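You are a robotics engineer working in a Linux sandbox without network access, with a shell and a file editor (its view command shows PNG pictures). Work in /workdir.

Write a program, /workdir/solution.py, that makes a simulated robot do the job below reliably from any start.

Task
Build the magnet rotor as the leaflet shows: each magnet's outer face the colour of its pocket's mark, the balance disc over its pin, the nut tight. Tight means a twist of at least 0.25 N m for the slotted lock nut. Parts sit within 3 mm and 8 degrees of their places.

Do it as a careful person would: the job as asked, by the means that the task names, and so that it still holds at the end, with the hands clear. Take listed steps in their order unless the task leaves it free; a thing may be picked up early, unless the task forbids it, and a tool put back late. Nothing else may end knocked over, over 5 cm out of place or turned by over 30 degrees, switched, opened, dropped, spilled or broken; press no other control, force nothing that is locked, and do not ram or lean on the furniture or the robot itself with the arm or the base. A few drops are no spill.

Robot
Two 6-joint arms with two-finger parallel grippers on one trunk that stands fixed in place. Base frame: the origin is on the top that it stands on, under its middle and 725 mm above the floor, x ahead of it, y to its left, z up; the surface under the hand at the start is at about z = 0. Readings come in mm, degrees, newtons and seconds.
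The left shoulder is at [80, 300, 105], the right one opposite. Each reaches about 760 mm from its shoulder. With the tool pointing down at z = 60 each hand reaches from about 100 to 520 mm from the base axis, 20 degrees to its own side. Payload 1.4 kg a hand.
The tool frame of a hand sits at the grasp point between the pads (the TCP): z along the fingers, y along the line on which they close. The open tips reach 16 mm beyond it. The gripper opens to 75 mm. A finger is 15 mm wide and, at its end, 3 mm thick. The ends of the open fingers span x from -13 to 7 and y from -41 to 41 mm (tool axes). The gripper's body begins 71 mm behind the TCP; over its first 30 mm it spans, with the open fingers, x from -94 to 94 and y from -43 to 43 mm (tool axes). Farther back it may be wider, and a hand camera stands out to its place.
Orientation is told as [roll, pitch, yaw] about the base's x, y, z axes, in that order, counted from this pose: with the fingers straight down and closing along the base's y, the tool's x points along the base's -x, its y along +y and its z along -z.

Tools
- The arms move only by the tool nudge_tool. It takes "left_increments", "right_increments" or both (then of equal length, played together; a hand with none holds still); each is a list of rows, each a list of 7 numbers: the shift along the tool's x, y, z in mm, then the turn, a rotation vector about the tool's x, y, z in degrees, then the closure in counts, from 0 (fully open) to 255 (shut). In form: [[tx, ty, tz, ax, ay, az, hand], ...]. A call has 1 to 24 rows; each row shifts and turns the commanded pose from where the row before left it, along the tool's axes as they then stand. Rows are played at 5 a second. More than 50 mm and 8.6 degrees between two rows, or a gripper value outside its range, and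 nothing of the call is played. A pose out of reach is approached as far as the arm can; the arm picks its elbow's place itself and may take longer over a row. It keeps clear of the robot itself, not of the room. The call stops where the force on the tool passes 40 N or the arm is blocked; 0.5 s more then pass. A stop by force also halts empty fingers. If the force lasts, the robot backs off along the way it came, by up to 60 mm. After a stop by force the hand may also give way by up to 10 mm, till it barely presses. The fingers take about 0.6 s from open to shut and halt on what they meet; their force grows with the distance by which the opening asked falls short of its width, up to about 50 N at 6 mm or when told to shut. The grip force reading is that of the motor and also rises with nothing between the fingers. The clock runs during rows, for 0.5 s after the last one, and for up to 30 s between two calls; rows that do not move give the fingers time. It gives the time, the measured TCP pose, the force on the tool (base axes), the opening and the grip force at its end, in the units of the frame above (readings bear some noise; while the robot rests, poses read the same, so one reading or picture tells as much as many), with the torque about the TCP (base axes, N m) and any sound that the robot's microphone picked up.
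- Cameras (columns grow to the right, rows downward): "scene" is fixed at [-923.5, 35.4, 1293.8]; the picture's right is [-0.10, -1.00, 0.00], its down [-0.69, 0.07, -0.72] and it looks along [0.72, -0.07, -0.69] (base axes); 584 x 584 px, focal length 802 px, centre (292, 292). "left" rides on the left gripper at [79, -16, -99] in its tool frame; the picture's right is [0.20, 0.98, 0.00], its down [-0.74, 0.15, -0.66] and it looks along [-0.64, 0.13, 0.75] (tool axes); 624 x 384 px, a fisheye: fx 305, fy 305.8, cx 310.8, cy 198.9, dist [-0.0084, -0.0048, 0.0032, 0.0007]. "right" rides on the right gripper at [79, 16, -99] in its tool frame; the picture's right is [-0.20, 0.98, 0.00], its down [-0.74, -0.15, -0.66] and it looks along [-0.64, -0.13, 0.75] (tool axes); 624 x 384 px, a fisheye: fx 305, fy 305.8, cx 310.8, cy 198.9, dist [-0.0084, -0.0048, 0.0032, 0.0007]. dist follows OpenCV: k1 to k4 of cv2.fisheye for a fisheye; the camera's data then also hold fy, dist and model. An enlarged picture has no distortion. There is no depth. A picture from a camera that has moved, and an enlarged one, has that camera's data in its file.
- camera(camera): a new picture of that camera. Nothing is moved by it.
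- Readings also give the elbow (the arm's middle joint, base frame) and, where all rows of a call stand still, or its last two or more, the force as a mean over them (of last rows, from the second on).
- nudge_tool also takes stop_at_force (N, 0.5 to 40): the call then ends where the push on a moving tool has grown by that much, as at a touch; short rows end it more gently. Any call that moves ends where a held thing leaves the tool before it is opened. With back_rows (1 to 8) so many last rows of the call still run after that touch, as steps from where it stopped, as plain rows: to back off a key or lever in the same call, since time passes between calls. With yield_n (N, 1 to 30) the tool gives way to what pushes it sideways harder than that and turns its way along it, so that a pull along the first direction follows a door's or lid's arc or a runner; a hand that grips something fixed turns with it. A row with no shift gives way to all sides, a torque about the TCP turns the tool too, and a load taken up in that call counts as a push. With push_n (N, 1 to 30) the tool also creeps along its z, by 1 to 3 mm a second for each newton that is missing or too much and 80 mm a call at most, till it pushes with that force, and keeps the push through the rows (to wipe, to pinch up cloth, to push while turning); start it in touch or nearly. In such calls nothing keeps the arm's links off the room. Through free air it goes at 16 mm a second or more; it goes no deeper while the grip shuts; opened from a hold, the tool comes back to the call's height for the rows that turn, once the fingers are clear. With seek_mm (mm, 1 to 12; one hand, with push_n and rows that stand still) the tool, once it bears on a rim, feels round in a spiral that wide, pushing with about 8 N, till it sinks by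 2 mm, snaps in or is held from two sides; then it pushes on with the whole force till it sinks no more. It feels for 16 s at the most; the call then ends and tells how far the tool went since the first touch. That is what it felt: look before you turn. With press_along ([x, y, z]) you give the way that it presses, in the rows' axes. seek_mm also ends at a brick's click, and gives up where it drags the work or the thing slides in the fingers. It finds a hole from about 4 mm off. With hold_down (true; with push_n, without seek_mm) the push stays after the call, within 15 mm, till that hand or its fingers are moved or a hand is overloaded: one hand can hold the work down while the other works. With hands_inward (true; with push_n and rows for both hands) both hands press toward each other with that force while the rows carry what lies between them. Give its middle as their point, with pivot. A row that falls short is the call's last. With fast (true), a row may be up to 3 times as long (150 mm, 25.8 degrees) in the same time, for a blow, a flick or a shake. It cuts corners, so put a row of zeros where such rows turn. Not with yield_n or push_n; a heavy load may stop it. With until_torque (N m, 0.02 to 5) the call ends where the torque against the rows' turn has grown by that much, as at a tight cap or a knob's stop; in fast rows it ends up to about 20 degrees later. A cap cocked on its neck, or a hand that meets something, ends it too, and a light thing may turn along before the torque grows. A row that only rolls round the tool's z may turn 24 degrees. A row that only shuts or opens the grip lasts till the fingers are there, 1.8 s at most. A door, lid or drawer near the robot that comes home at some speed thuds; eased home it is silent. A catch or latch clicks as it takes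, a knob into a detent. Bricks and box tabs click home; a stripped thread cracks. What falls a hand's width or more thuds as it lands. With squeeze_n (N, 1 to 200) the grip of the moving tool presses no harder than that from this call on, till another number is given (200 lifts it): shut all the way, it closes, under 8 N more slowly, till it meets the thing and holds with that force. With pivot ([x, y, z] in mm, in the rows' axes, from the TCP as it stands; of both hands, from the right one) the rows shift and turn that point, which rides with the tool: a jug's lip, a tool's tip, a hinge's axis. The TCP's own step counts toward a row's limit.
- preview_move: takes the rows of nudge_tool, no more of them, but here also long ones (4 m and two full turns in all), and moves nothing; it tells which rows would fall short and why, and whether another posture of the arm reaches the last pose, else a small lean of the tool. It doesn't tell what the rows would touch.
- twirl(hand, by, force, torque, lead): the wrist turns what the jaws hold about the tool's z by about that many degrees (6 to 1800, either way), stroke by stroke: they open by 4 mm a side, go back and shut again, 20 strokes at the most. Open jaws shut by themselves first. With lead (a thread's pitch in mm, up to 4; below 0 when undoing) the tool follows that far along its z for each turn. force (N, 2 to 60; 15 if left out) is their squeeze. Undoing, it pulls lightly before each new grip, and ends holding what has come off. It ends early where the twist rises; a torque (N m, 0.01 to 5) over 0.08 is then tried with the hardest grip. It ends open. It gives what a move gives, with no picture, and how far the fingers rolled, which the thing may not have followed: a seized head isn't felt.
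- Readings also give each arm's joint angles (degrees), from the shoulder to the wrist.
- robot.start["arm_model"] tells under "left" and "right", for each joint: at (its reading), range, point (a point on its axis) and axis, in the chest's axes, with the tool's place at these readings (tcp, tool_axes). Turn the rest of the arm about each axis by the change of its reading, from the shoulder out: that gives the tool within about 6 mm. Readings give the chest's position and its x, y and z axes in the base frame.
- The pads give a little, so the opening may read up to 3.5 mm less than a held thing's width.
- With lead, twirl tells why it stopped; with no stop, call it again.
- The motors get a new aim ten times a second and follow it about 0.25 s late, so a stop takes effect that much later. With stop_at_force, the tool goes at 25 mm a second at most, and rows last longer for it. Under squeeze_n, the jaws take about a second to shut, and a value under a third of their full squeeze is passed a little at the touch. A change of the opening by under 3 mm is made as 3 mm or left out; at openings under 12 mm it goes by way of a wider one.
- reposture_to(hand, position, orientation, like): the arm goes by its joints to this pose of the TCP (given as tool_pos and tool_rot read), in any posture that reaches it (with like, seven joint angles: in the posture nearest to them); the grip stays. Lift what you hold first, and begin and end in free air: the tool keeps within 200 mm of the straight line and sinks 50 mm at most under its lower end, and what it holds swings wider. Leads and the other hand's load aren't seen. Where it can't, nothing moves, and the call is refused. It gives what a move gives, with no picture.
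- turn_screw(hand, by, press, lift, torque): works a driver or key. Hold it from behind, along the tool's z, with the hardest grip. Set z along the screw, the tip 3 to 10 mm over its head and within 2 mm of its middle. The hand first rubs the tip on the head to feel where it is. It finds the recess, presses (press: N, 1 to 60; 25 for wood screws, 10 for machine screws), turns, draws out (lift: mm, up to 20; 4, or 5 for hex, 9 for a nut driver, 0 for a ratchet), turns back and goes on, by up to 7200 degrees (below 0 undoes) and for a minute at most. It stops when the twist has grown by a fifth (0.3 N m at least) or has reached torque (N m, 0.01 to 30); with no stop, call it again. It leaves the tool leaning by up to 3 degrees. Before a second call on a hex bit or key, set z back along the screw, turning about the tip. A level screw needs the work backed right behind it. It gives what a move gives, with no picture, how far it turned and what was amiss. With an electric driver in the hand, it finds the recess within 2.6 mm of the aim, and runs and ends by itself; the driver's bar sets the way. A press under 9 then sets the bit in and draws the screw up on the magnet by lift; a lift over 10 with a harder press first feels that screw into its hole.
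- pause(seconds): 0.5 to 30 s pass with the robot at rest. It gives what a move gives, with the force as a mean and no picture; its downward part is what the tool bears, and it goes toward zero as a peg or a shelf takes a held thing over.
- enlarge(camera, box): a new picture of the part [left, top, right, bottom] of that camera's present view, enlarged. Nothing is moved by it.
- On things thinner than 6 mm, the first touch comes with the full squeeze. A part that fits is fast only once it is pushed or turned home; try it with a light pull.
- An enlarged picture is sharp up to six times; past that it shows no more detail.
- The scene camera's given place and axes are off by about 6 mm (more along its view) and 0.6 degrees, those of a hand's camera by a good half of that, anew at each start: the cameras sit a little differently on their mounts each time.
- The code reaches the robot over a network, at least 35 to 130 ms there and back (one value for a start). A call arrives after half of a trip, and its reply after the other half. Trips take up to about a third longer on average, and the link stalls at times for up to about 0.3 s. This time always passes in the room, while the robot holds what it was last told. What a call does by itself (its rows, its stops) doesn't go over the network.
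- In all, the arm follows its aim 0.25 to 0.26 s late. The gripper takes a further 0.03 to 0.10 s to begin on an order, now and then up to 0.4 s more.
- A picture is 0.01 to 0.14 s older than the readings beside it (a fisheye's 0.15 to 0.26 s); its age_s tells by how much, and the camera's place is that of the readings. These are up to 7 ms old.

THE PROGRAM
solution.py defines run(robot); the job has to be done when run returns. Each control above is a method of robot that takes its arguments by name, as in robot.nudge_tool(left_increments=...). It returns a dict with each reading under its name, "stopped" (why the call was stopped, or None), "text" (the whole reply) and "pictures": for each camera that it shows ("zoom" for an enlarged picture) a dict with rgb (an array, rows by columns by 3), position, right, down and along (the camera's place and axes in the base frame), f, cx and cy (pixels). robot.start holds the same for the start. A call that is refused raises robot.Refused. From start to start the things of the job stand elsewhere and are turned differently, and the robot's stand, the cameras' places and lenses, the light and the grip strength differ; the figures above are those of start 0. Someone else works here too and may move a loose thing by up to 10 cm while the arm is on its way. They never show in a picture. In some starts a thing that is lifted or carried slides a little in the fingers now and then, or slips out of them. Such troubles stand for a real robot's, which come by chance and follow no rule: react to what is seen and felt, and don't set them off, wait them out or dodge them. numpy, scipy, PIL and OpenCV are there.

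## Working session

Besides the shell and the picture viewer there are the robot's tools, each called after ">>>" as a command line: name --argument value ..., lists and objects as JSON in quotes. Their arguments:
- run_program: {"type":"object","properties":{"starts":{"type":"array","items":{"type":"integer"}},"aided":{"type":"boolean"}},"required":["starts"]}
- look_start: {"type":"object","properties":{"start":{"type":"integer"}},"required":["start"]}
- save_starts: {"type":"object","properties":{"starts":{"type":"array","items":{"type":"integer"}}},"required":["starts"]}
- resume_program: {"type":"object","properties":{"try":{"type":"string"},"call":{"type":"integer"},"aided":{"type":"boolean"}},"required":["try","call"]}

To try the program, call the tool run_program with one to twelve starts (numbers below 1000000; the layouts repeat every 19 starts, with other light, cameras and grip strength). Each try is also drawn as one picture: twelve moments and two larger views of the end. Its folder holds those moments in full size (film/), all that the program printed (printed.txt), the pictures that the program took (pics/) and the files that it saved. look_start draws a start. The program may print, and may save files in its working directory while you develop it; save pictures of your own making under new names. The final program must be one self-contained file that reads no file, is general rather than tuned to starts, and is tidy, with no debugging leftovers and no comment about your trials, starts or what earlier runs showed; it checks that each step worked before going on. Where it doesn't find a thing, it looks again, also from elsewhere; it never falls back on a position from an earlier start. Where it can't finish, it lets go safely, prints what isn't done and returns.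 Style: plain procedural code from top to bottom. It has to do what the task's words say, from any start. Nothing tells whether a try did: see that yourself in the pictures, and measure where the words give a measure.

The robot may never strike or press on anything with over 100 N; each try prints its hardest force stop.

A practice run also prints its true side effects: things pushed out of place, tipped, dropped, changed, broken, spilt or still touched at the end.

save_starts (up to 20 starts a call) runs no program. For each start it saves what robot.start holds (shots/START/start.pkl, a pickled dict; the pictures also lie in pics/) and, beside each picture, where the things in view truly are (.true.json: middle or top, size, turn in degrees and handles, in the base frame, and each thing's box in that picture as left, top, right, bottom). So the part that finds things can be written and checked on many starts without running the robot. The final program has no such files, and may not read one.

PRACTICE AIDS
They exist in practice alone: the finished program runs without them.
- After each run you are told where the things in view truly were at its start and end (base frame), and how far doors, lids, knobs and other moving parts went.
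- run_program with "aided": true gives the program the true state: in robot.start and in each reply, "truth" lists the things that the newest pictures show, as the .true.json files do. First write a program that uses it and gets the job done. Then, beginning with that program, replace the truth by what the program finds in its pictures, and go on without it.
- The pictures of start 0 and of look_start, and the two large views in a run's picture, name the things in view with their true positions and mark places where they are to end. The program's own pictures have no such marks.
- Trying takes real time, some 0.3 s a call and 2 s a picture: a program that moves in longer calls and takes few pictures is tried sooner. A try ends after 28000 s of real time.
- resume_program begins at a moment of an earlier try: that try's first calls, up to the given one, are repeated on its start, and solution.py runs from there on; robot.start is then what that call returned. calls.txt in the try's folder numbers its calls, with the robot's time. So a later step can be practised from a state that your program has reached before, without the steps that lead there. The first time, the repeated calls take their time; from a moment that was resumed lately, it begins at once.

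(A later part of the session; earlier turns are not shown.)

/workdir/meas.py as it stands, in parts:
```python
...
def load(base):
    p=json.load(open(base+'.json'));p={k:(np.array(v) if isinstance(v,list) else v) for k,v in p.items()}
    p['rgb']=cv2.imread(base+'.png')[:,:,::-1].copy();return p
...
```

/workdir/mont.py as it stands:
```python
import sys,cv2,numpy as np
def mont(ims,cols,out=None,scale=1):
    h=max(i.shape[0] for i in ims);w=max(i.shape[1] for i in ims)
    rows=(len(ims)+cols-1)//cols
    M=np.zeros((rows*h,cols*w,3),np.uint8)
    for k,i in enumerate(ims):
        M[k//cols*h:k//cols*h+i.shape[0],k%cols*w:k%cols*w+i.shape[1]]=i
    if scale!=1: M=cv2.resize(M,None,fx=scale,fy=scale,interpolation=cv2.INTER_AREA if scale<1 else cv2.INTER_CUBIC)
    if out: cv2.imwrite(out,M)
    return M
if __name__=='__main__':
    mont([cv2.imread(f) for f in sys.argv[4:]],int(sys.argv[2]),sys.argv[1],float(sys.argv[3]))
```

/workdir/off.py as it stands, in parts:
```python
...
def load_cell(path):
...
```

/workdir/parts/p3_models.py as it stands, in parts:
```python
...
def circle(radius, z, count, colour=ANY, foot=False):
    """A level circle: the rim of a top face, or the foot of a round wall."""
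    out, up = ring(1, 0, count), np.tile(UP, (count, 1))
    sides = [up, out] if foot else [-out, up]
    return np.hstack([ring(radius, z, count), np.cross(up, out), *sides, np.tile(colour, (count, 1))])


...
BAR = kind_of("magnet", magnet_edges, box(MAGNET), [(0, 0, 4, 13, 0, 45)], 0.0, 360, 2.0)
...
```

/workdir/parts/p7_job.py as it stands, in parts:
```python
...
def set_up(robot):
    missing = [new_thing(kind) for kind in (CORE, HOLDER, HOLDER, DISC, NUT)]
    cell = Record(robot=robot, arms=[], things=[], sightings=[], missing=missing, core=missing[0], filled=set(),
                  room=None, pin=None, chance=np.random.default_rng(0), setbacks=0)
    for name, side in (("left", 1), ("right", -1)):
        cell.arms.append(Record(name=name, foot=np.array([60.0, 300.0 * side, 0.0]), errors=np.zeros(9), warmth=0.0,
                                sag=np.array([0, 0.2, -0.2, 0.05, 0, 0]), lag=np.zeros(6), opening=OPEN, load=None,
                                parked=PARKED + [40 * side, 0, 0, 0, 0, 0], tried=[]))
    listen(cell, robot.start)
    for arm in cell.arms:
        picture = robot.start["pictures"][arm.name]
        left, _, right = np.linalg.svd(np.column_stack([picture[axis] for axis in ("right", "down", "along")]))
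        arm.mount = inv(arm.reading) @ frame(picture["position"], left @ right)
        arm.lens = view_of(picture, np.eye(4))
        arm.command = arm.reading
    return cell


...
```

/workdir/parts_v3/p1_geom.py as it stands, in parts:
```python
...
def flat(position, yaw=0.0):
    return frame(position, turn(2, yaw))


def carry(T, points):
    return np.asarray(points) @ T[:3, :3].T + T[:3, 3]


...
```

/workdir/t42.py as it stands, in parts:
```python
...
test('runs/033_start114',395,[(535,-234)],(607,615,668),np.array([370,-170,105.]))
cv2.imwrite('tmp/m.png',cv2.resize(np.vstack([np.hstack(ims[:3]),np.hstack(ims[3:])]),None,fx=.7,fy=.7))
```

>>> run_program --starts '[133,134,135,136,137,138,139,140,141,142,143,144]' --aided true

```text
start 133: the program ran to its end; ended at 2306 s after 899 calls; force stops 9, the hardest at 40 N; side effects: none; picture: runs/034_start133/film.png
truly, at the start (base frame, mm): rotor magnet middle [220.0, 29.0, 27.0], turned -63.0 degrees; rotor magnet middle [278.0, 57.0, 27.0], turned 117.0 degrees; rotor magnet middle [242.0, -14.0, 27.0], turned -63.0 degrees; rotor magnet middle [299.0, 14.0, 27.0], turned -63.0 degrees; rotor magnet middle [455.0, -235.0, 27.0], turned 128.0 degrees; rotor magnet middle [506.0, -196.0, 27.0], turned -52.0 degrees; rotor magnet middle [485.0, -273.0, 27.0], turned -52.0 degrees; rotor magnet middle [535.0, -234.0, 27.0], turned 128.0 degrees; balance disc middle [108.0, 112.0, 9.0], turned -24.0 degrees; slotted lock nut middle [534.0, -491.0, 7.0], turned 102.0 degrees; rotor core middle [332.0, -163.0, 84.0], turned -45.0 degrees; magnet holder middle [495.0, -234.0, 10.0], turned -52.0 degrees; leaflet middle [507.0, 100.0, 133.0], turned -37.0 degrees; magnet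 holder middle [260.0, 22.0, 10.0], turned -63.0 degrees
truly, at the end (base frame, mm): rotor magnet middle [220.0, 29.0, 27.0], turned -63.0 degrees; rotor magnet middle [278.0, 57.0, 27.0], turned 117.0 degrees; rotor magnet middle [242.0, -14.0, 27.0], turned -63.0 degrees; rotor magnet middle [249.0, -74.0, 4.0], turned -99.0 degrees; rotor magnet middle [455.0, -235.0, 27.0], turned 128.0 degrees; rotor magnet middle [506.0, -196.0, 27.0], turned -52.0 degrees; rotor magnet middle [485.0, -273.0, 27.0], turned -52.0 degrees; rotor magnet middle [535.0, -234.0, 27.0], turned 128.0 degrees; balance disc middle [108.0, 112.0, 9.0], turned -24.0 degrees; slotted lock nut middle [534.0, -491.0, 7.0], turned 102.0 degrees; rotor core middle [332.0, -163.0, 84.0], turned -45.0 degrees
Setback: the magnet slipped out of the fingers.
Setback: the left arm was stopped on its way.
Setback: the left arm was stopped on its way.
Setback: the left arm was stopped on its way.
Setback: the left arm was stopped on its way.
Setback: the left arm was stopped on its way.
Setback: the left arm was stopped on its way.
Setback: the left arm was stopped on its way.
Setback: the left arm was stopped on its way.
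Setback: the left arm was stopped on its way.
Not done: red-out magnet 1, red-out magnet 2, red-out magnet 3, red-out magnet 4, blue-out magnet 1, blue-out magnet 2, blue-out magnet 3, blue-out magnet 4, the balance disc, the lock nut.

start 134: the program ran to its end; ended at 2681 s after 1205 calls; force stops 9, the hardest at 40 N; side effects: none; picture: runs/034_start134/film.png
truly, at the start (base frame, mm): rotor magnet middle [209.0, -46.0, 27.0], turned 124.0 degrees; rotor magnet middle [183.0, -122.0, 27.0], turned -56.0 degrees; rotor magnet middle [236.0, -86.0, 27.0], turned -56.0 degrees; rotor magnet middle [456.0, -286.0, 27.0], turned 140.0 degrees; rotor magnet middle [497.0, -236.0, 27.0], turned -40.0 degrees; rotor magnet middle [493.0, -316.0, 27.0], turned -40.0 degrees; rotor magnet middle [534.0, -267.0, 27.0], turned 140.0 degrees; balance disc middle [171.0, 77.0, 9.0], turned 135.0 degrees; magnet holder middle [495.0, -276.0, 10.0], turned -40.0 degrees; rotor core middle [332.0, -163.0, 84.0], turned -45.0 degrees; magnet holder middle [196.0, -84.0, 10.0], turned -56.0 degrees; leaflet middle [517.0, 0.0, 133.0], turned -51.0 degrees
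truly, at the end (base frame, mm): rotor magnet middle [156.0, -82.0, 27.0], turned -56.0 degrees; rotor magnet middle [301.0, -132.0, 76.0], turned 135.0 degrees; rotor magnet middle [364.0, -131.0, 76.0], turned 45.0 degrees; rotor magnet middle [301.0, -193.0, 76.0], turned -135.0 degrees; rotor magnet middle [419.0, -262.0, 13.0], turned -38.0 degrees; rotor magnet middle [497.0, -236.0, 27.0], turned -40.0 degrees; rotor magnet middle [364.0, -194.0, 76.0], turned -45.0 degrees; rotor magnet middle [538.0, -263.0, 29.0], turned 139.0 degrees; balance disc middle [171.0, 77.0, 9.0], turned 135.0 degrees; slotted lock nut middle [533.0, -448.0, 7.0], turned 9.0 degrees; rotor core middle [332.0, -163.0, 84.0], turned -45.0 degrees
Setback: the magnet slipped out of the fingers.
Setback: the magnet slipped out of the fingers.
Setback: the magnet slipped out of the fingers.
Setback: the magnet sits badly in the fingers.
Setback: the magnet slipped out of the fingers.
Setback: the left arm was stopped on its way.
Setback: the left arm was stopped on its way.
Setback: the left arm was stopped on its way.
Setback: the left arm was stopped on its way.
Setback: the left arm was stopped on its way.
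Setback: the left arm was stopped on its way.
Setback: the left arm was stopped on its way.
Setback: the left arm was stopped on its way.
Setback: the left arm was stopped on its way.
Not done: blue-out magnet 1, blue-out magnet 2, blue-out magnet 3, blue-out magnet 4, the balance disc, the lock nut.

start 135: the program ran to its end; ended at 1389 s after 600 calls; force stops 10, the hardest at 40 N; side effects: none; picture: runs/034_start135/film.png
truly, at the start (base frame, mm): rotor magnet middle [218.0, -5.0, 27.0], turned -36.0 degrees; rotor magnet middle [256.0, 47.0, 27.0], turned 144.0 degrees; rotor magnet middle [257.0, -33.0, 27.0], turned -36.0 degrees; rotor magnet middle [295.0, 19.0, 27.0], turned -36.0 degrees; rotor magnet middle [413.0, -253.0, 27.0], turned 122.0 degrees; rotor magnet middle [467.0, -218.0, 27.0], turned -58.0 degrees; rotor magnet middle [439.0, -293.0, 27.0], turned -58.0 degrees; rotor magnet middle [493.0, -259.0, 27.0], turned 122.0 degrees; balance disc middle [106.0, 86.0, 9.0], turned -40.0 degrees; slotted lock nut middle [648.0, -248.0, 7.0], turned 61.0 degrees; magnet holder middle [453.0, -256.0, 10.0], turned -58.0 degrees; rotor core middle [332.0, -163.0, 84.0], turned -45.0 degrees; leaflet middle [540.0, 114.0, 133.0], turned -51.0 degrees; magnet holder middle [256.0, 7.0, 10.0], turned -36.0 degrees
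truly, at the end (base frame, mm): rotor magnet middle [218.0, -5.0, 27.0], turned -36.0 degrees; rotor magnet middle [256.0, 47.0, 27.0], turned 144.0 degrees; rotor magnet middle [302.0, -194.0, 76.0], turned -135.0 degrees; rotor magnet middle [295.0, 19.0, 27.0], turned -36.0 degrees; rotor magnet middle [413.0, -253.0, 27.0], turned 122.0 degrees; rotor magnet middle [467.0, -219.0, 27.0], turned -58.0 degrees; rotor magnet middle [439.0, -293.0, 27.0], turned -58.0 degrees; rotor magnet middle [475.0, -245.0, 23.0], turned -154.0 degrees; balance disc middle [106.0, 86.0, 9.0], turned -40.0 degrees; slotted lock nut middle [648.0, -248.0, 7.0], turned 61.0 degrees; rotor core middle [332.0, -163.0, 84.0], turned -45.0 degrees; magnet holder middle [453.0, -256.0, 10.0], turned -58.0 degrees
Setback: the magnet slipped out of the fingers.
Setback: the left arm was stopped on its way.
Setback: the magnet is not where it was.
Setback: the left arm was stopped on its way.
Setback: the left arm was stopped on its way.
Setback: the left arm was stopped on its way.
Setback: the left arm was stopped on its way.
Setback: the left arm was stopped on its way.
Setback: the left arm was stopped on its way.
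Setback: the left arm was stopped on its way.
Setback: the left arm was stopped on its way.
Setback: the left arm was stopped on its way.
Not done: red-out magnet 2, red-out magnet 3, red-out magnet 4, blue-out magnet 1, blue-out magnet 2, blue-out magnet 3, blue-out magnet 4, the balance disc, the lock nut.

start 136: the program ran to its end; ended at 2218 s after 1102 calls; force stops 1, the hardest at 40 N; side effects: none; picture: runs/034_start136/film.png
truly, at the start (base frame, mm): rotor magnet middle [524.0, 146.0, 27.0], turned -158.0 degrees; rotor magnet middle [548.0, 87.0, 27.0], turned 22.0 degrees; rotor magnet middle [479.0, 129.0, 27.0], turned -158.0 degrees; rotor magnet middle [503.0, 69.0, 27.0], turned -158.0 degrees; rotor magnet middle [174.0, 30.0, 27.0], turned -4.0 degrees; rotor magnet middle [169.0, -34.0, 27.0], turned 176.0 degrees; rotor magnet middle [126.0, 33.0, 27.0], turned 176.0 degrees; rotor magnet middle [122.0, -31.0, 27.0], turned -4.0 degrees; balance disc middle [694.0, -142.0, 9.0], turned 165.0 degrees; slotted lock nut middle [155.0, -166.0, 7.0], turned -18.0 degrees; leaflet middle [436.0, -365.0, 133.0], turned -174.0 degrees; rotor core middle [350.0, -20.0, 84.0], turned 180.0 degrees; magnet holder middle [513.0, 108.0, 10.0], turned -158.0 degrees; magnet holder middle [148.0, -1.0, 10.0], turned 176.0 degrees
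truly, at the end (base frame, mm): rotor magnet middle [381.0, 11.0, 76.0], turned -135.0 degrees; rotor magnet middle [487.0, -24.0, 4.0], turned -179.0 degrees; rotor magnet middle [350.0, 24.0, 76.0], turned 90.0 degrees; rotor magnet middle [350.0, -64.0, 76.0], turned -90.0 degrees; rotor magnet middle [572.0, -74.0, 13.0], turned -77.0 degrees; rotor magnet middle [302.0, -125.0, 4.0], turned 81.0 degrees; rotor magnet middle [394.0, -20.0, 76.0], turned 0.0 degrees; balance disc middle [694.0, -142.0, 9.0], turned 165.0 degrees; slotted lock nut middle [155.0, -166.0, 7.0], turned -18.0 degrees; leaflet middle [436.0, -365.0, 133.0], turned -174.0 degrees
Setback: the magnet slipped out of the fingers.
Setback: the magnet slipped out of the fingers.
Setback: the magnet slipped out of the fingers.
Setback: the magnet is not where it was.
Setback: the magnet slipped out of the fingers.
Setback: the magnet slipped out of the fingers.
Setback: the magnet slipped out of the fingers.
Setback: the right arm was stopped on its way.
Setback: the right arm was stopped on its way.
Setback: the right arm was stopped on its way.
Setback: the right arm was stopped on its way.
Setback: the right arm was stopped on its way.
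Setback: the right arm was stopped on its way.
Setback: the right arm was stopped on its way.
Setback: the right arm was stopped on its way.
Setback: the right arm was stopped on its way.
Not done: blue-out magnet 2, blue-out magnet 3, blue-out magnet 4, the balance disc, the lock nut.

start 137: the program ran to its end; ended at 423 s after 225 calls; force stops 9, the hardest at 40 N; side effects: none; picture: runs/034_start137/film.png
truly, at the start (base frame, mm): rotor magnet middle [216.0, -32.0, 27.0], turned -49.0 degrees; rotor magnet middle [264.0, 9.0, 27.0], turned 131.0 degrees; rotor magnet middle [247.0, -69.0, 27.0], turned -49.0 degrees; rotor magnet middle [296.0, -27.0, 27.0], turned -49.0 degrees; rotor magnet middle [513.0, -283.0, 27.0], turned 171.0 degrees; rotor magnet middle [522.0, -220.0, 27.0], turned -9.0 degrees; rotor magnet middle [560.0, -290.0, 27.0], turned -9.0 degrees; rotor magnet middle [570.0, -227.0, 27.0], turned 171.0 degrees; balance disc middle [131.0, 135.0, 9.0], turned -23.0 degrees; slotted lock nut middle [471.0, -457.0, 7.0], turned -1.0 degrees; rotor core middle [368.0, -198.0, 84.0], turned -45.0 degrees; magnet holder middle [541.0, -255.0, 10.0], turned -9.0 degrees; leaflet middle [531.0, 83.0, 133.0], turned -56.0 degrees; magnet holder middle [256.0, -30.0, 10.0], turned -49.0 degrees
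truly, at the end (base frame, mm): rotor magnet middle [337.0, -167.0, 76.0], turned 135.0 degrees; rotor magnet middle [264.0, 9.0, 27.0], turned 131.0 degrees; rotor magnet middle [337.0, -229.0, 76.0], turned -135.0 degrees; rotor magnet middle [443.0, -294.0, 4.0], turned 178.0 degrees; rotor magnet middle [522.0, -220.0, 27.0], turned -9.0 degrees; rotor magnet middle [560.0, -290.0, 27.0], turned -9.0 degrees; rotor magnet middle [570.0, -227.0, 27.0], turned 171.0 degrees; balance disc middle [131.0, 135.0, 9.0], turned -23.0 degrees; slotted lock nut middle [471.0, -457.0, 7.0], turned -1.0 degrees; rotor core middle [368.0, -198.0, 84.0], turned -45.0 degrees
Setback: the magnet slipped out of the fingers.
Setback: the magnet slipped out of the fingers.
Setback: the magnet slipped out of the fingers.
Setback: the magnet slipped out of the fingers.
Setback: the left arm was stopped on its way.
Setback: the left arm was stopped on its way.
Setback: the left arm was stopped on its way.
Setback: the left arm was stopped on its way.
Setback: the left arm was stopped on its way.
Setback: the left arm was stopped on its way.
Setback: the left arm was stopped on its way.
Setback: the left arm was stopped on its way.
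Setback: the left arm was stopped on its way.
Not done: red-out magnet 4, blue-out magnet 1, blue-out magnet 2, blue-out magnet 3, blue-out magnet 4, the balance disc, the lock nut.

start 138: the program ran to its end; ended at 1253 s after 683 calls; force stops 2, the hardest at 40 N; side effects: none; picture: runs/034_start138/film.png
truly, at the start (base frame, mm): rotor magnet middle [203.0, -150.0, 27.0], turned -12.0 degrees; rotor magnet middle [216.0, -87.0, 27.0], turned 168.0 degrees; rotor magnet middle [250.0, -159.0, 27.0], turned -12.0 degrees; rotor magnet middle [263.0, -97.0, 27.0], turned -12.0 degrees; rotor magnet middle [534.0, -299.0, 27.0], turned 115.0 degrees; rotor magnet middle [592.0, -272.0, 27.0], turned -65.0 degrees; rotor magnet middle [554.0, -342.0, 27.0], turned -65.0 degrees; rotor magnet middle [612.0, -315.0, 27.0], turned 115.0 degrees; balance disc middle [148.0, 63.0, 9.0], turned 82.0 degrees; slotted lock nut middle [504.0, -403.0, 7.0], turned 71.0 degrees; leaflet middle [539.0, 49.0, 133.0], turned -44.0 degrees; rotor core middle [403.0, -233.0, 84.0], turned -45.0 degrees; magnet holder middle [233.0, -123.0, 10.0], turned -12.0 degrees
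truly, at the end (base frame, mm): rotor magnet middle [299.0, -180.0, 13.0], turned -12.0 degrees; rotor magnet middle [403.0, -189.0, 76.0], turned -90.0 degrees; rotor magnet middle [434.0, -202.0, 76.0], turned 45.0 degrees; rotor magnet middle [372.0, -202.0, 76.0], turned 135.0 degrees; rotor magnet middle [372.0, -264.0, 76.0], turned -135.0 degrees; rotor magnet middle [434.0, -264.0, 76.0], turned -45.0 degrees; rotor magnet middle [554.0, -342.0, 27.0], turned -65.0 degrees; rotor magnet middle [403.0, -277.0, 76.0], turned 91.0 degrees; balance disc middle [148.0, 63.0, 9.0], turned 82.0 degrees; slotted lock nut middle [504.0, -403.0, 7.0], turned 71.0 degrees; rotor core middle [403.0, -233.0, 84.0], turned -45.0 degrees
Setback: the magnet slipped out of the fingers.
Setback: the magnet slipped out of the fingers.
Setback: the magnet slipped out of the fingers.
Setback: the magnet lies otherwise than thought.
Setback: the magnet slipped out of the fingers.
Setback: the magnet slipped out of the fingers.
Setback: the magnet slipped out of the fingers.
Setback: the magnet sits badly in the fingers.
Setback: the magnet sits badly in the fingers.
Setback: no arm can handle the magnet where it is.
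Setback: the left arm was stopped on its way.
Setback: the left arm was stopped on its way.
Setback: the left arm was stopped on its way.
Setback: the left arm was stopped on its way.
Setback: the left arm was stopped on its way.
Setback: the left arm was stopped on its way.
Setback: the left arm was stopped on its way.
Setback: the left arm was stopped on its way.
Setback: the right arm was stopped on its way.
Not done: blue-out magnet 3, blue-out magnet 4, the balance disc, the lock nut.

start 139: the program ran to its end; ended at 299 s after 160 calls; force stops 8, the hardest at 40 N; side effects: none; picture: runs/034_start139/film.png
truly, at the start (base frame, mm): rotor magnet middle [118.0, -29.0, 27.0], turned -74.0 degrees; rotor magnet middle [180.0, -12.0, 27.0], turned 106.0 degrees; rotor magnet middle [131.0, -75.0, 27.0], turned -74.0 degrees; rotor magnet middle [193.0, -58.0, 27.0], turned -74.0 degrees; rotor magnet middle [392.0, -306.0, 27.0], turned 116.0 degrees; rotor magnet middle [449.0, -277.0, 27.0], turned -64.0 degrees; rotor magnet middle [414.0, -349.0, 27.0], turned -64.0 degrees; rotor magnet middle [471.0, -320.0, 27.0], turned 116.0 degrees; balance disc middle [150.0, 173.0, 9.0], turned 43.0 degrees; slotted lock nut middle [490.0, -414.0, 7.0], turned 98.0 degrees; magnet holder middle [431.0, -313.0, 10.0], turned -64.0 degrees; rotor core middle [297.0, -198.0, 84.0], turned -45.0 degrees; leaflet middle [444.0, -16.0, 133.0], turned -36.0 degrees; magnet holder middle [156.0, -43.0, 10.0], turned -74.0 degrees; oil seal middle [830.0, -307.0, 8.0], turned 69.0 degrees
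truly, at the end (base frame, mm): rotor magnet middle [118.0, -29.0, 27.0], turned -74.0 degrees; rotor magnet middle [180.0, -12.0, 27.0], turned 106.0 degrees; rotor magnet middle [131.0, -76.0, 27.0], turned -74.0 degrees; rotor magnet middle [266.0, -229.0, 76.0], turned -135.0 degrees; rotor magnet middle [392.0, -306.0, 27.0], turned 116.0 degrees; rotor magnet middle [436.0, -267.0, 41.0], turned -61.0 degrees; rotor magnet middle [414.0, -349.0, 27.0], turned -64.0 degrees; rotor magnet middle [471.0, -320.0, 27.0], turned 116.0 degrees; balance disc middle [150.0, 173.0, 9.0], turned 43.0 degrees; slotted lock nut middle [490.0, -414.0, 7.0], turned 98.0 degrees; rotor core middle [297.0, -198.0, 84.0], turned -45.0 degrees; magnet holder middle [431.0, -313.0, 10.0], turned -64.0 degrees
Setback: the magnet slipped out of the fingers.
Setback: the magnet slipped out of the fingers.
Setback: the magnet slipped out of the fingers.
Setback: the left arm was stopped on its way.
Setback: the left arm was stopped on its way.
Setback: the left arm was stopped on its way.
Setback: the left arm was stopped on its way.
Setback: the left arm was stopped on its way.
Setback: the left arm was stopped on its way.
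Setback: the left arm was stopped on its way.
Setback: the left arm was stopped on its way.
Not done: red-out magnet 2, red-out magnet 3, red-out magnet 4, blue-out magnet 1, blue-out magnet 2, blue-out magnet 3, blue-out magnet 4, the balance disc, the lock nut.

start 140: the program ran to its end; ended at 86 s after 41 calls; force stops 0; side effects: none; picture: runs/034_start140/film.png
truly, at the start (base frame, mm): rotor magnet middle [244.0, -7.0, 27.0], turned -107.0 degrees; rotor magnet middle [306.0, -26.0, 27.0], turned 73.0 degrees; rotor magnet middle [230.0, -53.0, 27.0], turned -107.0 degrees; rotor magnet middle [292.0, -72.0, 27.0], turned -107.0 degrees; rotor magnet middle [208.0, -327.0, 27.0], turned 76.0 degrees; rotor magnet middle [270.0, -342.0, 27.0], turned -104.0 degrees; rotor magnet middle [197.0, -374.0, 27.0], turned -104.0 degrees; rotor magnet middle [259.0, -389.0, 27.0], turned 76.0 degrees; balance disc middle [258.0, 204.0, 9.0], turned -57.0 degrees; slotted lock nut middle [137.0, -252.0, 7.0], turned 103.0 degrees; rotor core middle [270.0, -200.0, 84.0], turned -90.0 degrees; leaflet middle [547.0, -126.0, 133.0], turned -97.0 degrees; magnet holder middle [233.0, -358.0, 10.0], turned -104.0 degrees; magnet holder middle [268.0, -39.0, 10.0], turned -107.0 degrees
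truly, at the end (base frame, mm): rotor magnet middle [244.0, -7.0, 27.0], turned -107.0 degrees; rotor magnet middle [306.0, -26.0, 27.0], turned 73.0 degrees; rotor magnet middle [230.0, -53.0, 27.0], turned -107.0 degrees; rotor magnet middle [292.0, -72.0, 27.0], turned -107.0 degrees; rotor magnet middle [208.0, -327.0, 27.0], turned 76.0 degrees; rotor magnet middle [270.0, -342.0, 27.0], turned -104.0 degrees; rotor magnet middle [197.0, -374.0, 27.0], turned -104.0 degrees; rotor magnet middle [259.0, -389.0, 27.0], turned 76.0 degrees; balance disc middle [258.0, 204.0, 9.0], turned -57.0 degrees; slotted lock nut middle [137.0, -252.0, 7.0], turned 103.0 degrees; magnet holder middle [233.0, -358.0, 10.0], turned -104.0 degrees; rotor core middle [270.0, -200.0, 84.0], turned -90.0 degrees
Setback: the pin does not show.
Setback: the pin does not show.
Setback: the pin does not show.
Setback: the pin does not show.
Setback: the pin does not show.
Setback: the pin does not show.
Setback: the pin does not show.
Setback: the pin does not show.
Setback: the pin does not show.
Setback: the pin does not show.
Not done: finding the pin, red-out magnet 1, red-out magnet 2, red-out magnet 3, red-out magnet 4, blue-out magnet 1, blue-out magnet 2, blue-out magnet 3, blue-out magnet 4, the balance disc, the lock nut.

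start 141: the program ran to its end; ended at 1474 s after 839 calls; force stops 0; side effects: none; picture: runs/034_start141/film.png
truly, at the start (base frame, mm): rotor magnet middle [211.0, 19.0, 27.0], turned -49.0 degrees; rotor magnet middle [259.0, 60.0, 27.0], turned 131.0 degrees; rotor magnet middle [242.0, -18.0, 27.0], turned -49.0 degrees; rotor magnet middle [290.0, 24.0, 27.0], turned -49.0 degrees; rotor magnet middle [334.0, -329.0, 27.0], turned 125.0 degrees; rotor magnet middle [387.0, -292.0, 27.0], turned -55.0 degrees; rotor magnet middle [362.0, -368.0, 27.0], turned -55.0 degrees; rotor magnet middle [414.0, -332.0, 27.0], turned 125.0 degrees; balance disc middle [185.0, 200.0, 9.0], turned 144.0 degrees; slotted lock nut middle [588.0, -296.0, 7.0], turned -164.0 degrees; magnet holder middle [374.0, -330.0, 10.0], turned -55.0 degrees; rotor core middle [332.0, -163.0, 84.0], turned -45.0 degrees; leaflet middle [531.0, 121.0, 133.0], turned -41.0 degrees; magnet holder middle [250.0, 21.0, 10.0], turned -49.0 degrees
truly, at the end (base frame, mm): rotor magnet middle [334.0, -119.0, 76.0], turned -93.0 degrees; rotor magnet middle [288.0, -161.0, 76.0], turned -3.0 degrees; rotor magnet middle [299.0, -192.0, 76.0], turned -138.0 degrees; rotor magnet middle [302.0, -130.0, 76.0], turned 132.0 degrees; rotor magnet middle [365.0, -133.0, 76.0], turned 42.0 degrees; rotor magnet middle [330.0, -207.0, 76.0], turned 86.0 degrees; balance disc middle [332.0, -163.0, 108.0], turned -47.0 degrees; slotted lock nut middle [332.0, -163.0, 124.0], turned -92.0 degrees; magnet holder middle [374.0, -330.0, 10.0], turned -55.0 degrees; rotor core middle [332.0, -163.0, 84.0], turned -48.0 degrees
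Setback: the magnet slipped out of the fingers.
Setback: the magnet slipped out of the fingers.
Setback: the magnet slipped out of the fingers.
Setback: the magnet is not where it was.
Setback: the magnet slipped out of the fingers.
Setback: the magnet slipped out of the fingers.
Setback: the right arm was stopped on its way.
Setback: the right arm was stopped on its way.
Setback: the magnet slipped out of the fingers.
Setback: the magnet slipped out of the fingers.
Setback: the magnet slipped out of the fingers.
Setback: the magnet slipped out of the fingers.
Setback: the right arm was stopped on its way.
Setback: the balance disc slipped out of the fingers.
Setback: the lock nut slipped out of the fingers.
The rotor is built.

start 142: the program ran to its end; ended at 275 s after 144 calls; force stops 9, the hardest at 52 N; side effects: none; picture: runs/034_start142/film.png
truly, at the start (base frame, mm): rotor magnet middle [195.0, -69.0, 27.0], turned -39.0 degrees; rotor magnet middle [235.0, -20.0, 27.0], turned 141.0 degrees; rotor magnet middle [232.0, -100.0, 27.0], turned -39.0 degrees; rotor magnet middle [272.0, -50.0, 27.0], turned -39.0 degrees; rotor magnet middle [498.0, -167.0, 27.0], turned 112.0 degrees; rotor magnet middle [557.0, -143.0, 27.0], turned -68.0 degrees; rotor magnet middle [516.0, -212.0, 27.0], turned -68.0 degrees; rotor magnet middle [575.0, -188.0, 27.0], turned 112.0 degrees; balance disc middle [153.0, 69.0, 9.0], turned 61.0 degrees; slotted lock nut middle [519.0, -348.0, 7.0], turned 119.0 degrees; rotor core middle [332.0, -163.0, 84.0], turned -45.0 degrees; magnet holder middle [537.0, -178.0, 10.0], turned -68.0 degrees; magnet holder middle [234.0, -60.0, 10.0], turned -39.0 degrees; leaflet middle [607.0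, 70.0, 133.0], turned -46.0 degrees
truly, at the end (base frame, mm): rotor magnet middle [195.0, -69.0, 27.0], turned -39.0 degrees; rotor magnet middle [235.0, -20.0, 27.0], turned 141.0 degrees; rotor magnet middle [232.0, -100.0, 27.0], turned -39.0 degrees; rotor magnet middle [272.0, -51.0, 27.0], turned -39.0 degrees; rotor magnet middle [498.0, -167.0, 27.0], turned 112.0 degrees; rotor magnet middle [557.0, -143.0, 27.0], turned -68.0 degrees; rotor magnet middle [516.0, -212.0, 27.0], turned -68.0 degrees; rotor magnet middle [575.0, -188.0, 27.0], turned 112.0 degrees; balance disc middle [153.0, 69.0, 9.0], turned 61.0 degrees; slotted lock nut middle [519.0, -348.0, 7.0], turned 119.0 degrees; rotor core middle [332.0, -163.0, 84.0], turned -45.0 degrees
Setback: the magnet slipped out of the fingers.
Setback: the left arm was stopped on its way.
Setback: the left arm was stopped on its way.
Setback: the left arm was stopped on its way.
Setback: the left arm was stopped on its way.
Setback: the left arm was stopped on its way.
Setback: the left arm was stopped on its way.
Setback: the left arm was stopped on its way.
Setback: the left arm was stopped on its way.
Setback: the left arm was stopped on its way.
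Not done: red-out magnet 1, red-out magnet 2, red-out magnet 3, red-out magnet 4, blue-out magnet 1, blue-out magnet 2, blue-out magnet 3, blue-out magnet 4, the balance disc, the lock nut.

start 143: the program ran to its end; ended at 1462 s after 769 calls; force stops 0; side effects: none; picture: runs/034_start143/film.png
truly, at the start (base frame, mm): rotor magnet middle [255.0, -8.0, 27.0], turned -41.0 degrees; rotor magnet middle [297.0, 41.0, 27.0], turned 139.0 degrees; rotor magnet middle [291.0, -39.0, 27.0], turned -41.0 degrees; rotor magnet middle [333.0, 9.0, 27.0], turned -41.0 degrees; rotor magnet middle [482.0, -219.0, 27.0], turned 109.0 degrees; rotor magnet middle [542.0, -198.0, 27.0], turned -71.0 degrees; rotor magnet middle [498.0, -264.0, 27.0], turned -71.0 degrees; rotor magnet middle [558.0, -243.0, 27.0], turned 109.0 degrees; balance disc middle [44.0, 138.0, 9.0], turned -29.0 degrees; slotted lock nut middle [250.0, -291.0, 7.0], turned -13.0 degrees; rotor core middle [332.0, -163.0, 84.0], turned -45.0 degrees; magnet holder middle [520.0, -231.0, 10.0], turned -71.0 degrees; magnet holder middle [294.0, 1.0, 10.0], turned -41.0 degrees; leaflet middle [519.0, 61.0, 133.0], turned -49.0 degrees
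truly, at the end (base frame, mm): rotor magnet middle [361.0, -195.0, 76.0], turned -48.0 degrees; rotor magnet middle [300.0, -192.0, 76.0], turned -138.0 degrees; rotor magnet middle [330.0, -206.0, 76.0], turned 87.0 degrees; balance disc middle [332.0, -163.0, 108.0], turned -48.0 degrees; slotted lock nut middle [332.0, -163.0, 124.0], turned -75.0 degrees; rotor core middle [332.0, -163.0, 84.0], turned -48.0 degrees
Setback: the magnet slipped out of the fingers.
Setback: the magnet sits badly in the fingers.
Setback: the magnet slipped out of the fingers.
Setback: the magnet slipped out of the fingers.
Setback: the fingers did not close on the magnet.
Setback: the magnet slipped out of the fingers.
Setback: the magnet slipped out of the fingers.
Setback: the magnet sits badly in the fingers.
Setback: the magnet slipped out of the fingers.
Setback: the balance disc slipped out of the fingers.
Setback: row 1 steps farther than a row can; nothing moved.
Setback: the lock nut slipped out of the fingers.
The rotor is built.

start 144: the program ran to its end; ended at 2874 s after 1338 calls; force stops 4, the hardest at 40 N; side effects: none; picture: runs/034_start144/film.png
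truly, at the start (base frame, mm): rotor magnet middle [200.0, 4.0, 27.0], turned -20.0 degrees; rotor magnet middle [223.0, 64.0, 27.0], turned 160.0 degrees; rotor magnet middle [245.0, -13.0, 27.0], turned -20.0 degrees; rotor magnet middle [268.0, 47.0, 27.0], turned -20.0 degrees; rotor magnet middle [383.0, -333.0, 27.0], turned 102.0 degrees; rotor magnet middle [445.0, -320.0, 27.0], turned -78.0 degrees; rotor magnet middle [393.0, -380.0, 27.0], turned -78.0 degrees; rotor magnet middle [455.0, -367.0, 27.0], turned 102.0 degrees; balance disc middle [155.0, 195.0, 9.0], turned 161.0 degrees; slotted lock nut middle [442.0, -123.0, 7.0], turned -108.0 degrees; magnet holder middle [419.0, -350.0, 10.0], turned -78.0 degrees; rotor core middle [332.0, -163.0, 84.0], turned -45.0 degrees; leaflet middle [496.0, 94.0, 133.0], turned -33.0 degrees; magnet holder middle [234.0, 25.0, 10.0], turned -20.0 degrees
truly, at the end (base frame, mm): rotor magnet middle [214.0, -58.0, 4.0], turned 78.0 degrees; rotor magnet middle [301.0, -132.0, 76.0], turned 135.0 degrees; rotor magnet middle [364.0, -193.0, 76.0], turned -45.0 degrees; rotor magnet middle [323.0, 67.0, 4.0], turned 113.0 degrees; rotor magnet middle [225.0, -281.0, 13.0], turned 179.0 degrees; rotor magnet middle [301.0, -194.0, 76.0], turned -135.0 degrees; rotor magnet middle [289.0, -163.0, 76.0], turned 0.0 degrees; rotor magnet middle [363.0, -131.0, 76.0], turned 45.0 degrees; balance disc middle [155.0, 195.0, 9.0], turned 161.0 degrees; slotted lock nut middle [442.0, -123.0, 7.0], turned -108.0 degrees; rotor core middle [332.0, -163.0, 84.0], turned -45.0 degrees; magnet holder middle [419.0, -350.0, 10.0], turned -78.0 degrees
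Setback: the magnet slipped out of the fingers.
Setback: the magnet slipped out of the fingers.
Setback: the left arm was stopped on its way.
Setback: the left arm was stopped on its way.
Setback: the magnet slipped out of the fingers.
Setback: the magnet slipped out of the fingers.
Setback: the magnet is not where it was.
Setback: the magnet slipped out of the fingers.
Setback: the magnet slipped out of the fingers.
Setback: the magnet sits badly in the fingers.
Setback: the magnet is not where it was.
Setback: the left arm was stopped on its way.
Setback: the fingers did not close on the magnet.
Setback: no grip takes the magnet to the core.
Setback: the magnet is not where it was.
Setback: the magnet is not where it was.
Setback: the left arm was stopped on its way.
Setback: no grip takes the magnet to the core.
Not done: blue-out magnet 2, blue-out magnet 3, blue-out magnet 4, the balance disc, the lock nut.
```

```bash
cd /workdir && for s in 142 139 137; do echo == $s; grep -v "\] fit " runs/034_start$s/dev.txt | grep -B14 -A3 -m1 "stopped on its way" | cut -c1-260; done; echo; tail -32 runs/034_start140/dev.txt | cut -c1-200
```

```text
== 142
[56 105] slots [np.float64(-1.0), np.float64(-1.0), np.float64(1.0), np.float64(-1.0)]
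[57 107] float [-0.2  0.5  1.  -0.6 -0.  -0.3] [-0.1 -4.5  3.5 -5.1 -1.  -3.2] [0 1 1 1 0 0]
[65 116] grip [ 1.9  1.8  1.2 -0.5  0.3  0.1] width 25.30
[66 118] float [ 1.5  2.   2.2 -0.9  0.4  0. ] [ 0.5 -4.3 -0.7 -4.3  2.9 -1.2] [0 1 1 1 0 0]
[66 118] DROP carry 1 21
[69 121] SETBACK the magnet slipped out of the fingers
[71 128] travel right [ 54.1 -17.1 100.7  69.6  -5.1  -8.6] [-0.4 -1.3  0.7 -1.1 -1.7 -2.6] [0.9 1.5 1.  0.5 3.8 1.8]
[72 128] pockets [0.0, 0.0, 0.0, 0.0, 0.0, 0.0, 0.0, None]
[73 128] slots [np.float64(1.0), np.float64(-1.0), np.float64(-1.0), np.float64(1.0)]
[74 128] spot [212. 636.   0.] 1020.00
[74 128] spot [292. -44.   0.] 124.00
[75 134] travel right [-40. -25.  75.  84.   0.   0.] [ 0.2 -0.8 -1.2  1.2 -0.4  0.3] [ 0.9  1.5  1.   0.5  1.5 -2.8]
[76 136] !! nudge_tool stopped in row 7 (left hand): the force on the tool passed its limit at 40 N (the readings are from after the stop); the commanded pose is now the measured one ['stops so far: 1, the hardest at 40 N', 'stopped in row 7 (left hand): the f
[76 136] travel left [68.8 13.9 85.9 72.2 -2.1 -6.7] [ 3.8  0.  -0.4  1.7  0.  -1.1] [-7.6 -0.1  2.6 -8.7 -0.3  3.8]
[76 136] SETBACK the left arm was stopped on its way
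[77 139] !! nudge_tool None ['stops so far: 1, the hardest at 40 N']
[77 139] travel left [ 40. -25.  75.  84.   0.   0.] [ 3.  -0.6 -1.2  3.3 -1.  -1.3] [-7.6 -0.1  2.6 -8.7 -0.3  3.8]
[78 143] !! nudge_tool None ['stops so far: 1, the hardest at 40 N']
== 139
[126 229] pairs [(0, 1, 47), (1, 6, 69), (2, 5, 1), (3, 0, 69), (4, 3, 48), (5, 2, 58), (6, 7, 2)]
[126 229] fetch 31.00 23.78 22.36
[126 229] pick magnet right [125.  -74.    4.5] lean -15 width 8.00
[127 238] travel right [ 58.2   8.3 106.6  76.   11.4 -44. ] [-1.4  1.1  1.  -0.2  0.6  0.2] [-0.2  0.8 -0.8 -3.   0.2 -0.7]
[128 238] slots [np.float64(0.0), np.float64(-1.0), np.float64(1.0), np.float64(-1.0)]
[129 240] float [ 0.5  1.2  0.5 -0.3 -0.1  0. ] [-1.7  1.7 -2.2  3.7 -1.8  2.7] [1 0 1 1 1 1]
[132 244] grip [-0.3  0.   1.6  0.3  0.2 -0.1] width 7.10
[133 246] !! nudge_tool stopped in row 8 (right hand): the held thing left the tool; the commanded pose is now the measured one ['stopped in row 8 (right hand): the held thing left the tool; the commanded pose is now the measured one']
[133 246] SETBACK the magnet slipped out of the fingers
[135 253] travel right [-40. -25.  75.  84.   0.   0.] [ 4.4 -0.2 -0.8 -0.4 -1.5 -1.1] [-0.4  0.8 -0.8 -3.   0.2 -0.7]
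[136 257] travel left [  25.  -25.   75.   84.   30. -108.] [-6.  -0.6 -0.2  1.3  2.  -0.6] [ 1.6  0.8 -2.  -0.1  1.3 -0.6]
[137 257] spot [132. 636.   0.] 1724.00
[138 260] !! nudge_tool stopped in row 5 (left hand): the force on the tool passed its limit at 40 N (the readings are from after the stop); the commanded pose is now the measured one ['stops so far: 1, the hardest at 40 N', 'stopped in row 5 (left hand): the 
[138 260] travel left [76.5  9.3 89.6 64.5 -0.1 -0.7] [ 4.  -0.2  0.3  0.  -0.9  0.2] [-7.9  0.8 -2.  -0.1  5.6 -0.6]
[138 260] SETBACK the left arm was stopped on its way
[139 262] !! nudge_tool None ['stops so far: 1, the hardest at 40 N']
[139 262] travel left [  25.  -25.   75.   84.   30. -108.] [ 0.2 -0.7  0.2  0.9 -1.1  0.4] [-7.9  0.8 -2.  -0.1  5.6 -0.6]
[140 262] spot [132. 640.   0.] 1724.00
== 137
[181 314] slots [np.float64(1.0), np.float64(-1.0), np.float64(-1.0), np.float64(1.0)]
[182 317] float [-1.5  1.5  2.  -0.2 -0.1  0.3] [ 0.7 -1.7 -2.2  5.9  0.5  2.5] [0 0 1 1 1 0]
[186 322] grip [ 0.9  0.2 -0.5  0.3  0.  -0.1] width 7.20
[187 324] float [-1.2  1.1  2.9  0.5  0.2 -0.2] [  0.7 -10.1   9.4  -4.7  -2.   -4.8] [0 1 1 1 0 0]
[188 326] float [-3.   0.8  5.   0.5 -0.4  0.2] [ 0.1 -8.4  2.7  0.2  4.  -0.4] [0 1 1 0 0 0]
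[189 327] float [-0.9  0.9  1.4 -0.3 -0.3  0.2] [-0.3  1.5 -5.3  6.9  2.5  2.9] [0 1 0 0 0 0]
[189 327] DROP carry 9 40
[191 331] !! nudge_tool None ['heard: thud']
[192 332] SETBACK the magnet slipped out of the fingers
[194 338] travel right [-40. -25.  75.  84.   0.   0.] [-0.5 -1.6  1.2  0.8 -0.2  0. ] [ 1.   4.7 -5.3 -1.1  0.  -0.7]
[195 342] travel left [  25.  -25.   75.   84.   30. -108.] [-1.9 -0.7 -0.   0.7  0.6 -0.7] [ 4.8  2.  -1.3 -0.8  0.  -1.3]
[196 342] spot [232. 632.   0.] 1372.00
[197 347] !! nudge_tool stopped in row 15 (left hand): the force on the tool passed its limit at 40 N (the readings are from after the stop); the commanded pose is now the measured one ['stops so far: 1, the hardest at 40 N', 'stopped in row 15 (left hand): th
[197 347] travel left [63.7 15.2 83.4 70.  -3.2 -2.3] [-1.9 -0.4  0.2  0.2  0.   0.4] [ 3.7  2.  -1.3 -0.8  0.  -1.3]
[197 347] SETBACK the left arm was stopped on its way
[198 351] !! nudge_tool None ['stops so far: 1, the hardest at 40 N']
[198 351] travel left [  25.  -25.   75.   84.   30. -108.] [-6.6 -1.6 -2.2  3.7 -0.2 -0.3] [ 3.7  2.  -1.3 -0.8  0.  -1.3]
[199 353] !! nudge_tool None ['stops so far: 1, the hardest at 40 N']

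[20 34] fit 33 q 0.82 n 146 [ 0.3 -0.4 -4.1 -1.2  1.2  0. ]
[20 34] identify balance disc 0.82 [266.4 209.8  -4.1] [-0. -0.  1.] [([258.0, 204.0, 9.0], -57.0, 0, [0.0, 18.0])]
[20 34] hole 0.16 0.00 34.50
[20 34] spot [ 152. -244.    0.] 0.20
[21 34] fit 34 q 0.79 n 140 [ 0.2 -3.8 -4.5 -0.9  0.2 -0. ]
[21 34] fit 35 q 0.83 n 140 [ -4.6 -22.9 -23.2  -0.4   0.    0. ]
[21 34] identify lock nut 0.83 [ 150.5 -247.7   -2.3] [-0. -0.  1.] [([137.0, -252.0, 7.0], 103.0, 0, [0.0, 13.0])]
[23 50] travel left [-35. -25.  75.  84. -30. 108.] [ 0.4 -1.3  0.9 -1.  -1.1  1.8] [ 1.3  2.  -2.   0.5 -0.1 -1. ]
[24 50] spot [ 280. -192.    0.] 0.10
[25 50] fit 36 q 0.97 n 288 [ 0.9 -0.2 -1.  -0.1 -0.3  0.3]
[25 50] identify rotor core 0.97 [ 280.9 -196.9   98. ] [ 0. -0.  1.] [([270.0, -200.0, 84.0], -90.0, 0, [16.0, 151.0])]
[25 50] pockets [0.0, 0.0, 0.0, 0.0, 0.0, 0.0, 0.0, 0.0]
[26 53] travel left [ -0. -25.  75.  84. -30. 108.] [ 1.5 -1.4  1.4  0.5 -0.8 -1.7] [ 1.3  1.9 -2.   0.5 -0.1  0.6]
[28 58] travel left [ 40. -25.  75.  84.   0.   0.] [-0.9 -0.6  0.8 -0.5  0.8  0.4] [ 1.6  1.4 -1.4  0.5 -0.1 -0.9]
[29 62] travel right [   0.  -25.   75.   84.   30. -108.] [ 1.4 -0.5  0.3 -0.3  0.9 -1.3] [-1.1  2.  -2.   0.5  0.   1.4]
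[31 64] travel right [  35.  -25.   75.   84.   30. -108.] [ 2.2 -0.8  0.4  0.7  0.8  0.8] [-0.9  2.  -2.   0.5  0.   1.4]
[34 73] travel right [ 70. -25.  75.  84. -30. 108.] [-2.9 -1.3  1.2 -1.8  0.1  2.9] [ 0.9  2.  -2.   0.5  0.   1.4]
[36 73] fit 37 q 0.85 n 224 [-0.8 -0.8  3.4  2.8 -0.3  0.1]
[37 76] travel right [ 35. -25.  75.  84. -30. 108.] [ 2.7 -0.5  0.9 -0.4 -0.4 -3.8] [-2.3  2.  -2.  -2.2  0.   7.1]
[39 79] travel right [  0. -25.  75.  84. -30. 108.] [-3.3 -0.4 -0.3  1.7  0.  -0.2] [ 0.4  2.  -2.  -2.2  0.  -1.5]
[40 79] leaflet [ 548. -128.    0.] 264 1.00
[40 79] SETBACK the pin does not show
[40 79] SETBACK the pin does not show
[40 79] SETBACK the pin does not show
[40 79] SETBACK the pin does not show
[40 79] SETBACK the pin does not show
[40 79] SETBACK the pin does not show
[40 79] SETBACK the pin does not show
[40 79] SETBACK the pin does not show
[40 79] SETBACK the pin does not show
[40 79] SETBACK the pin does not show
[41 86] travel right [-40. -25.  75.  84.   0.   0.] [-0.4 -0.7  0.1  0.2  1.   0.3] [-3.6  2.  -2.  -0.3  0.  -1.5]
```

View /workdir/runs/034_start142/film.png

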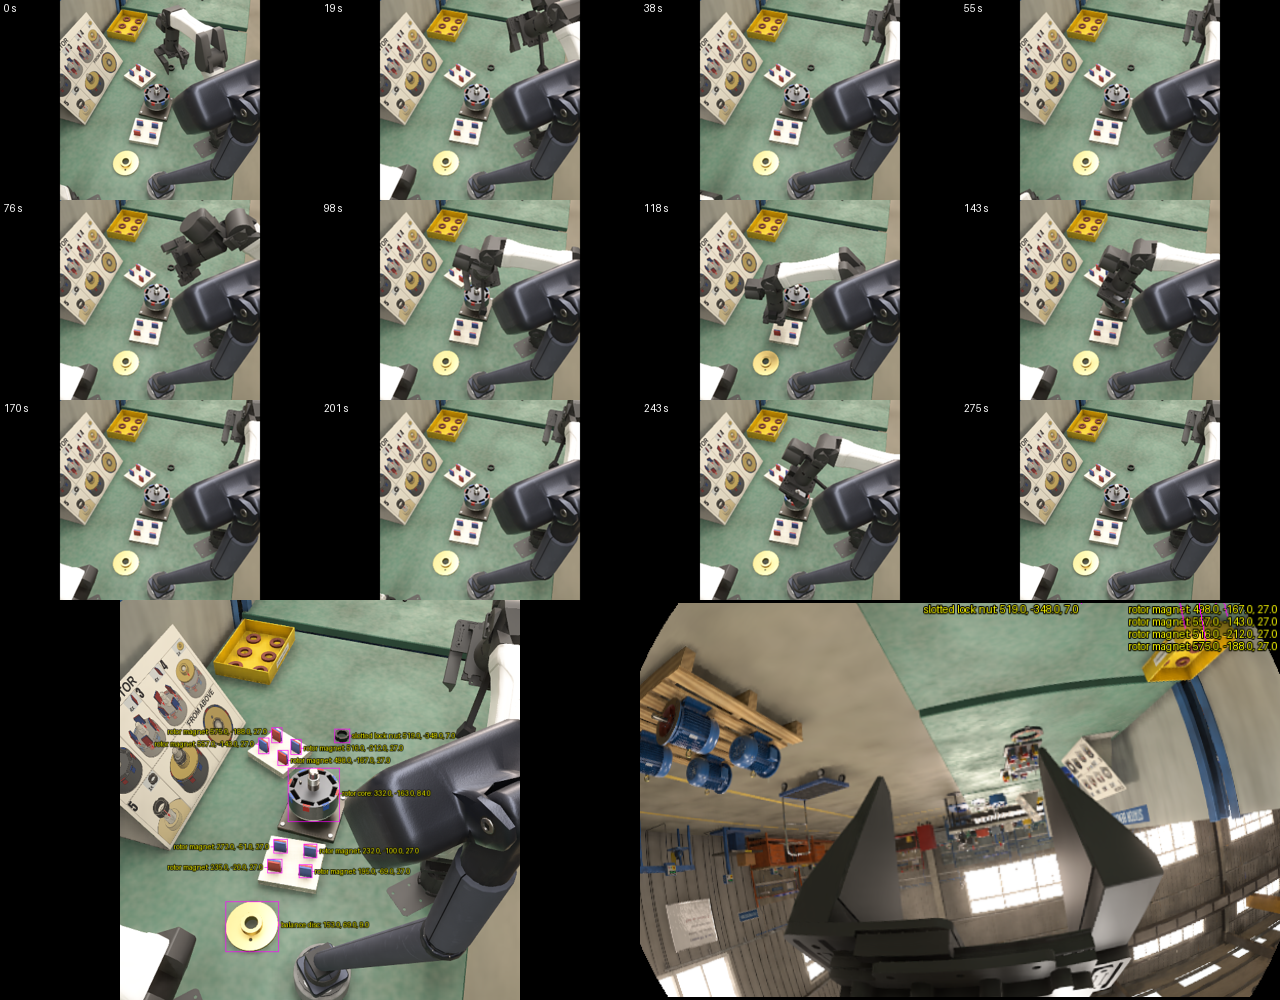

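```bash
cd /workdir && cat > t43.py <<'EOF'
from off import *
import re
p=json.load(open('start0/pics/000_scene.json'))
def back(u,v,z=0):
    d=np.array(p['along'])+np.array(p['right'])*(u-p['cx'])/p['f']+np.array(p['down'])*(v-p['cy'])/p['f'];o=np.array(p['position']);return o+d*(z-o[2])/d[2]
core=flat((332,-163,0),-45)
for uv in [(3,292),(40,272),(300,147),(345,123),(365,118),(230,583),(0,458),(583,250)]:
    print(uv,back(*uv),carry(inv(core),back(*uv)))
ims=[]
for run in sorted(glob.glob('runs/03[34]_start*')):
    f=sorted(glob.glob(run+'/cell*.pkl'),key=lambda s:int(re.findall(r'cell(\d+)',s)[0]))
    if not f: continue
    cell=load_cell(f[0])
    im=np.dstack([np.uint8(cell.room>0)*k for k in (60,160,60)])
    def px(p): return (int((p[1]+640)/4),int((p[0]+60)/4))
    for t in cell.things:
        if t.kind is not BAR:
            h=carry(t.pose,t.kind.hull);cv2.polylines(im,[cv2.convexHull(np.array([px(x) for x in h]))],True,(255,255,255))
    for a in cell.arms: cv2.circle(im,px(a.foot),8,(0,0,255),-1)
    im=np.ascontiguousarray(im[::-1,::-1]);cv2.putText(im,f"{run[-3:]} {int(run[-3:])%19}",(5,15),0,.5,(0,255,255))
    ims.append(cv2.copyMakeBorder(im,2,2,2,2,0,value=(255,0,0)))
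ims+=[ims[0]*0]*(-len(ims)%4)
cv2.imwrite('tmp/m.png',np.vstack([np.hstack(ims[i:i+4]) for i in range(0,len(ims),4)]))
EOF
python t43.py
```

```text
(3, 292) [485.56 574.91   0.  ] [-413.2   630.37    0.  ]
(40, 272) [547.56 497.99   0.  ] [-314.96  619.82    0.  ]
(300, 147) [1017.12 -176.74    0.  ] [494.17 474.74   0.  ]
(345, 123) [1131.09 -323.83    0.  ] [678.77 451.32   0.  ]
(365, 118) [1152.89 -387.83    0.  ] [739.44 421.48   0.  ]
(230, 583) [-277.35   77.79    0.  ] [-601.14 -260.61    0.  ]
(0, 458) [ 16.81 506.19   0.  ] [-696.06  250.31    0.  ]
(583, 250) [ 499.58 -824.06    0.  ] [ 585.94 -348.94    0.  ]
```

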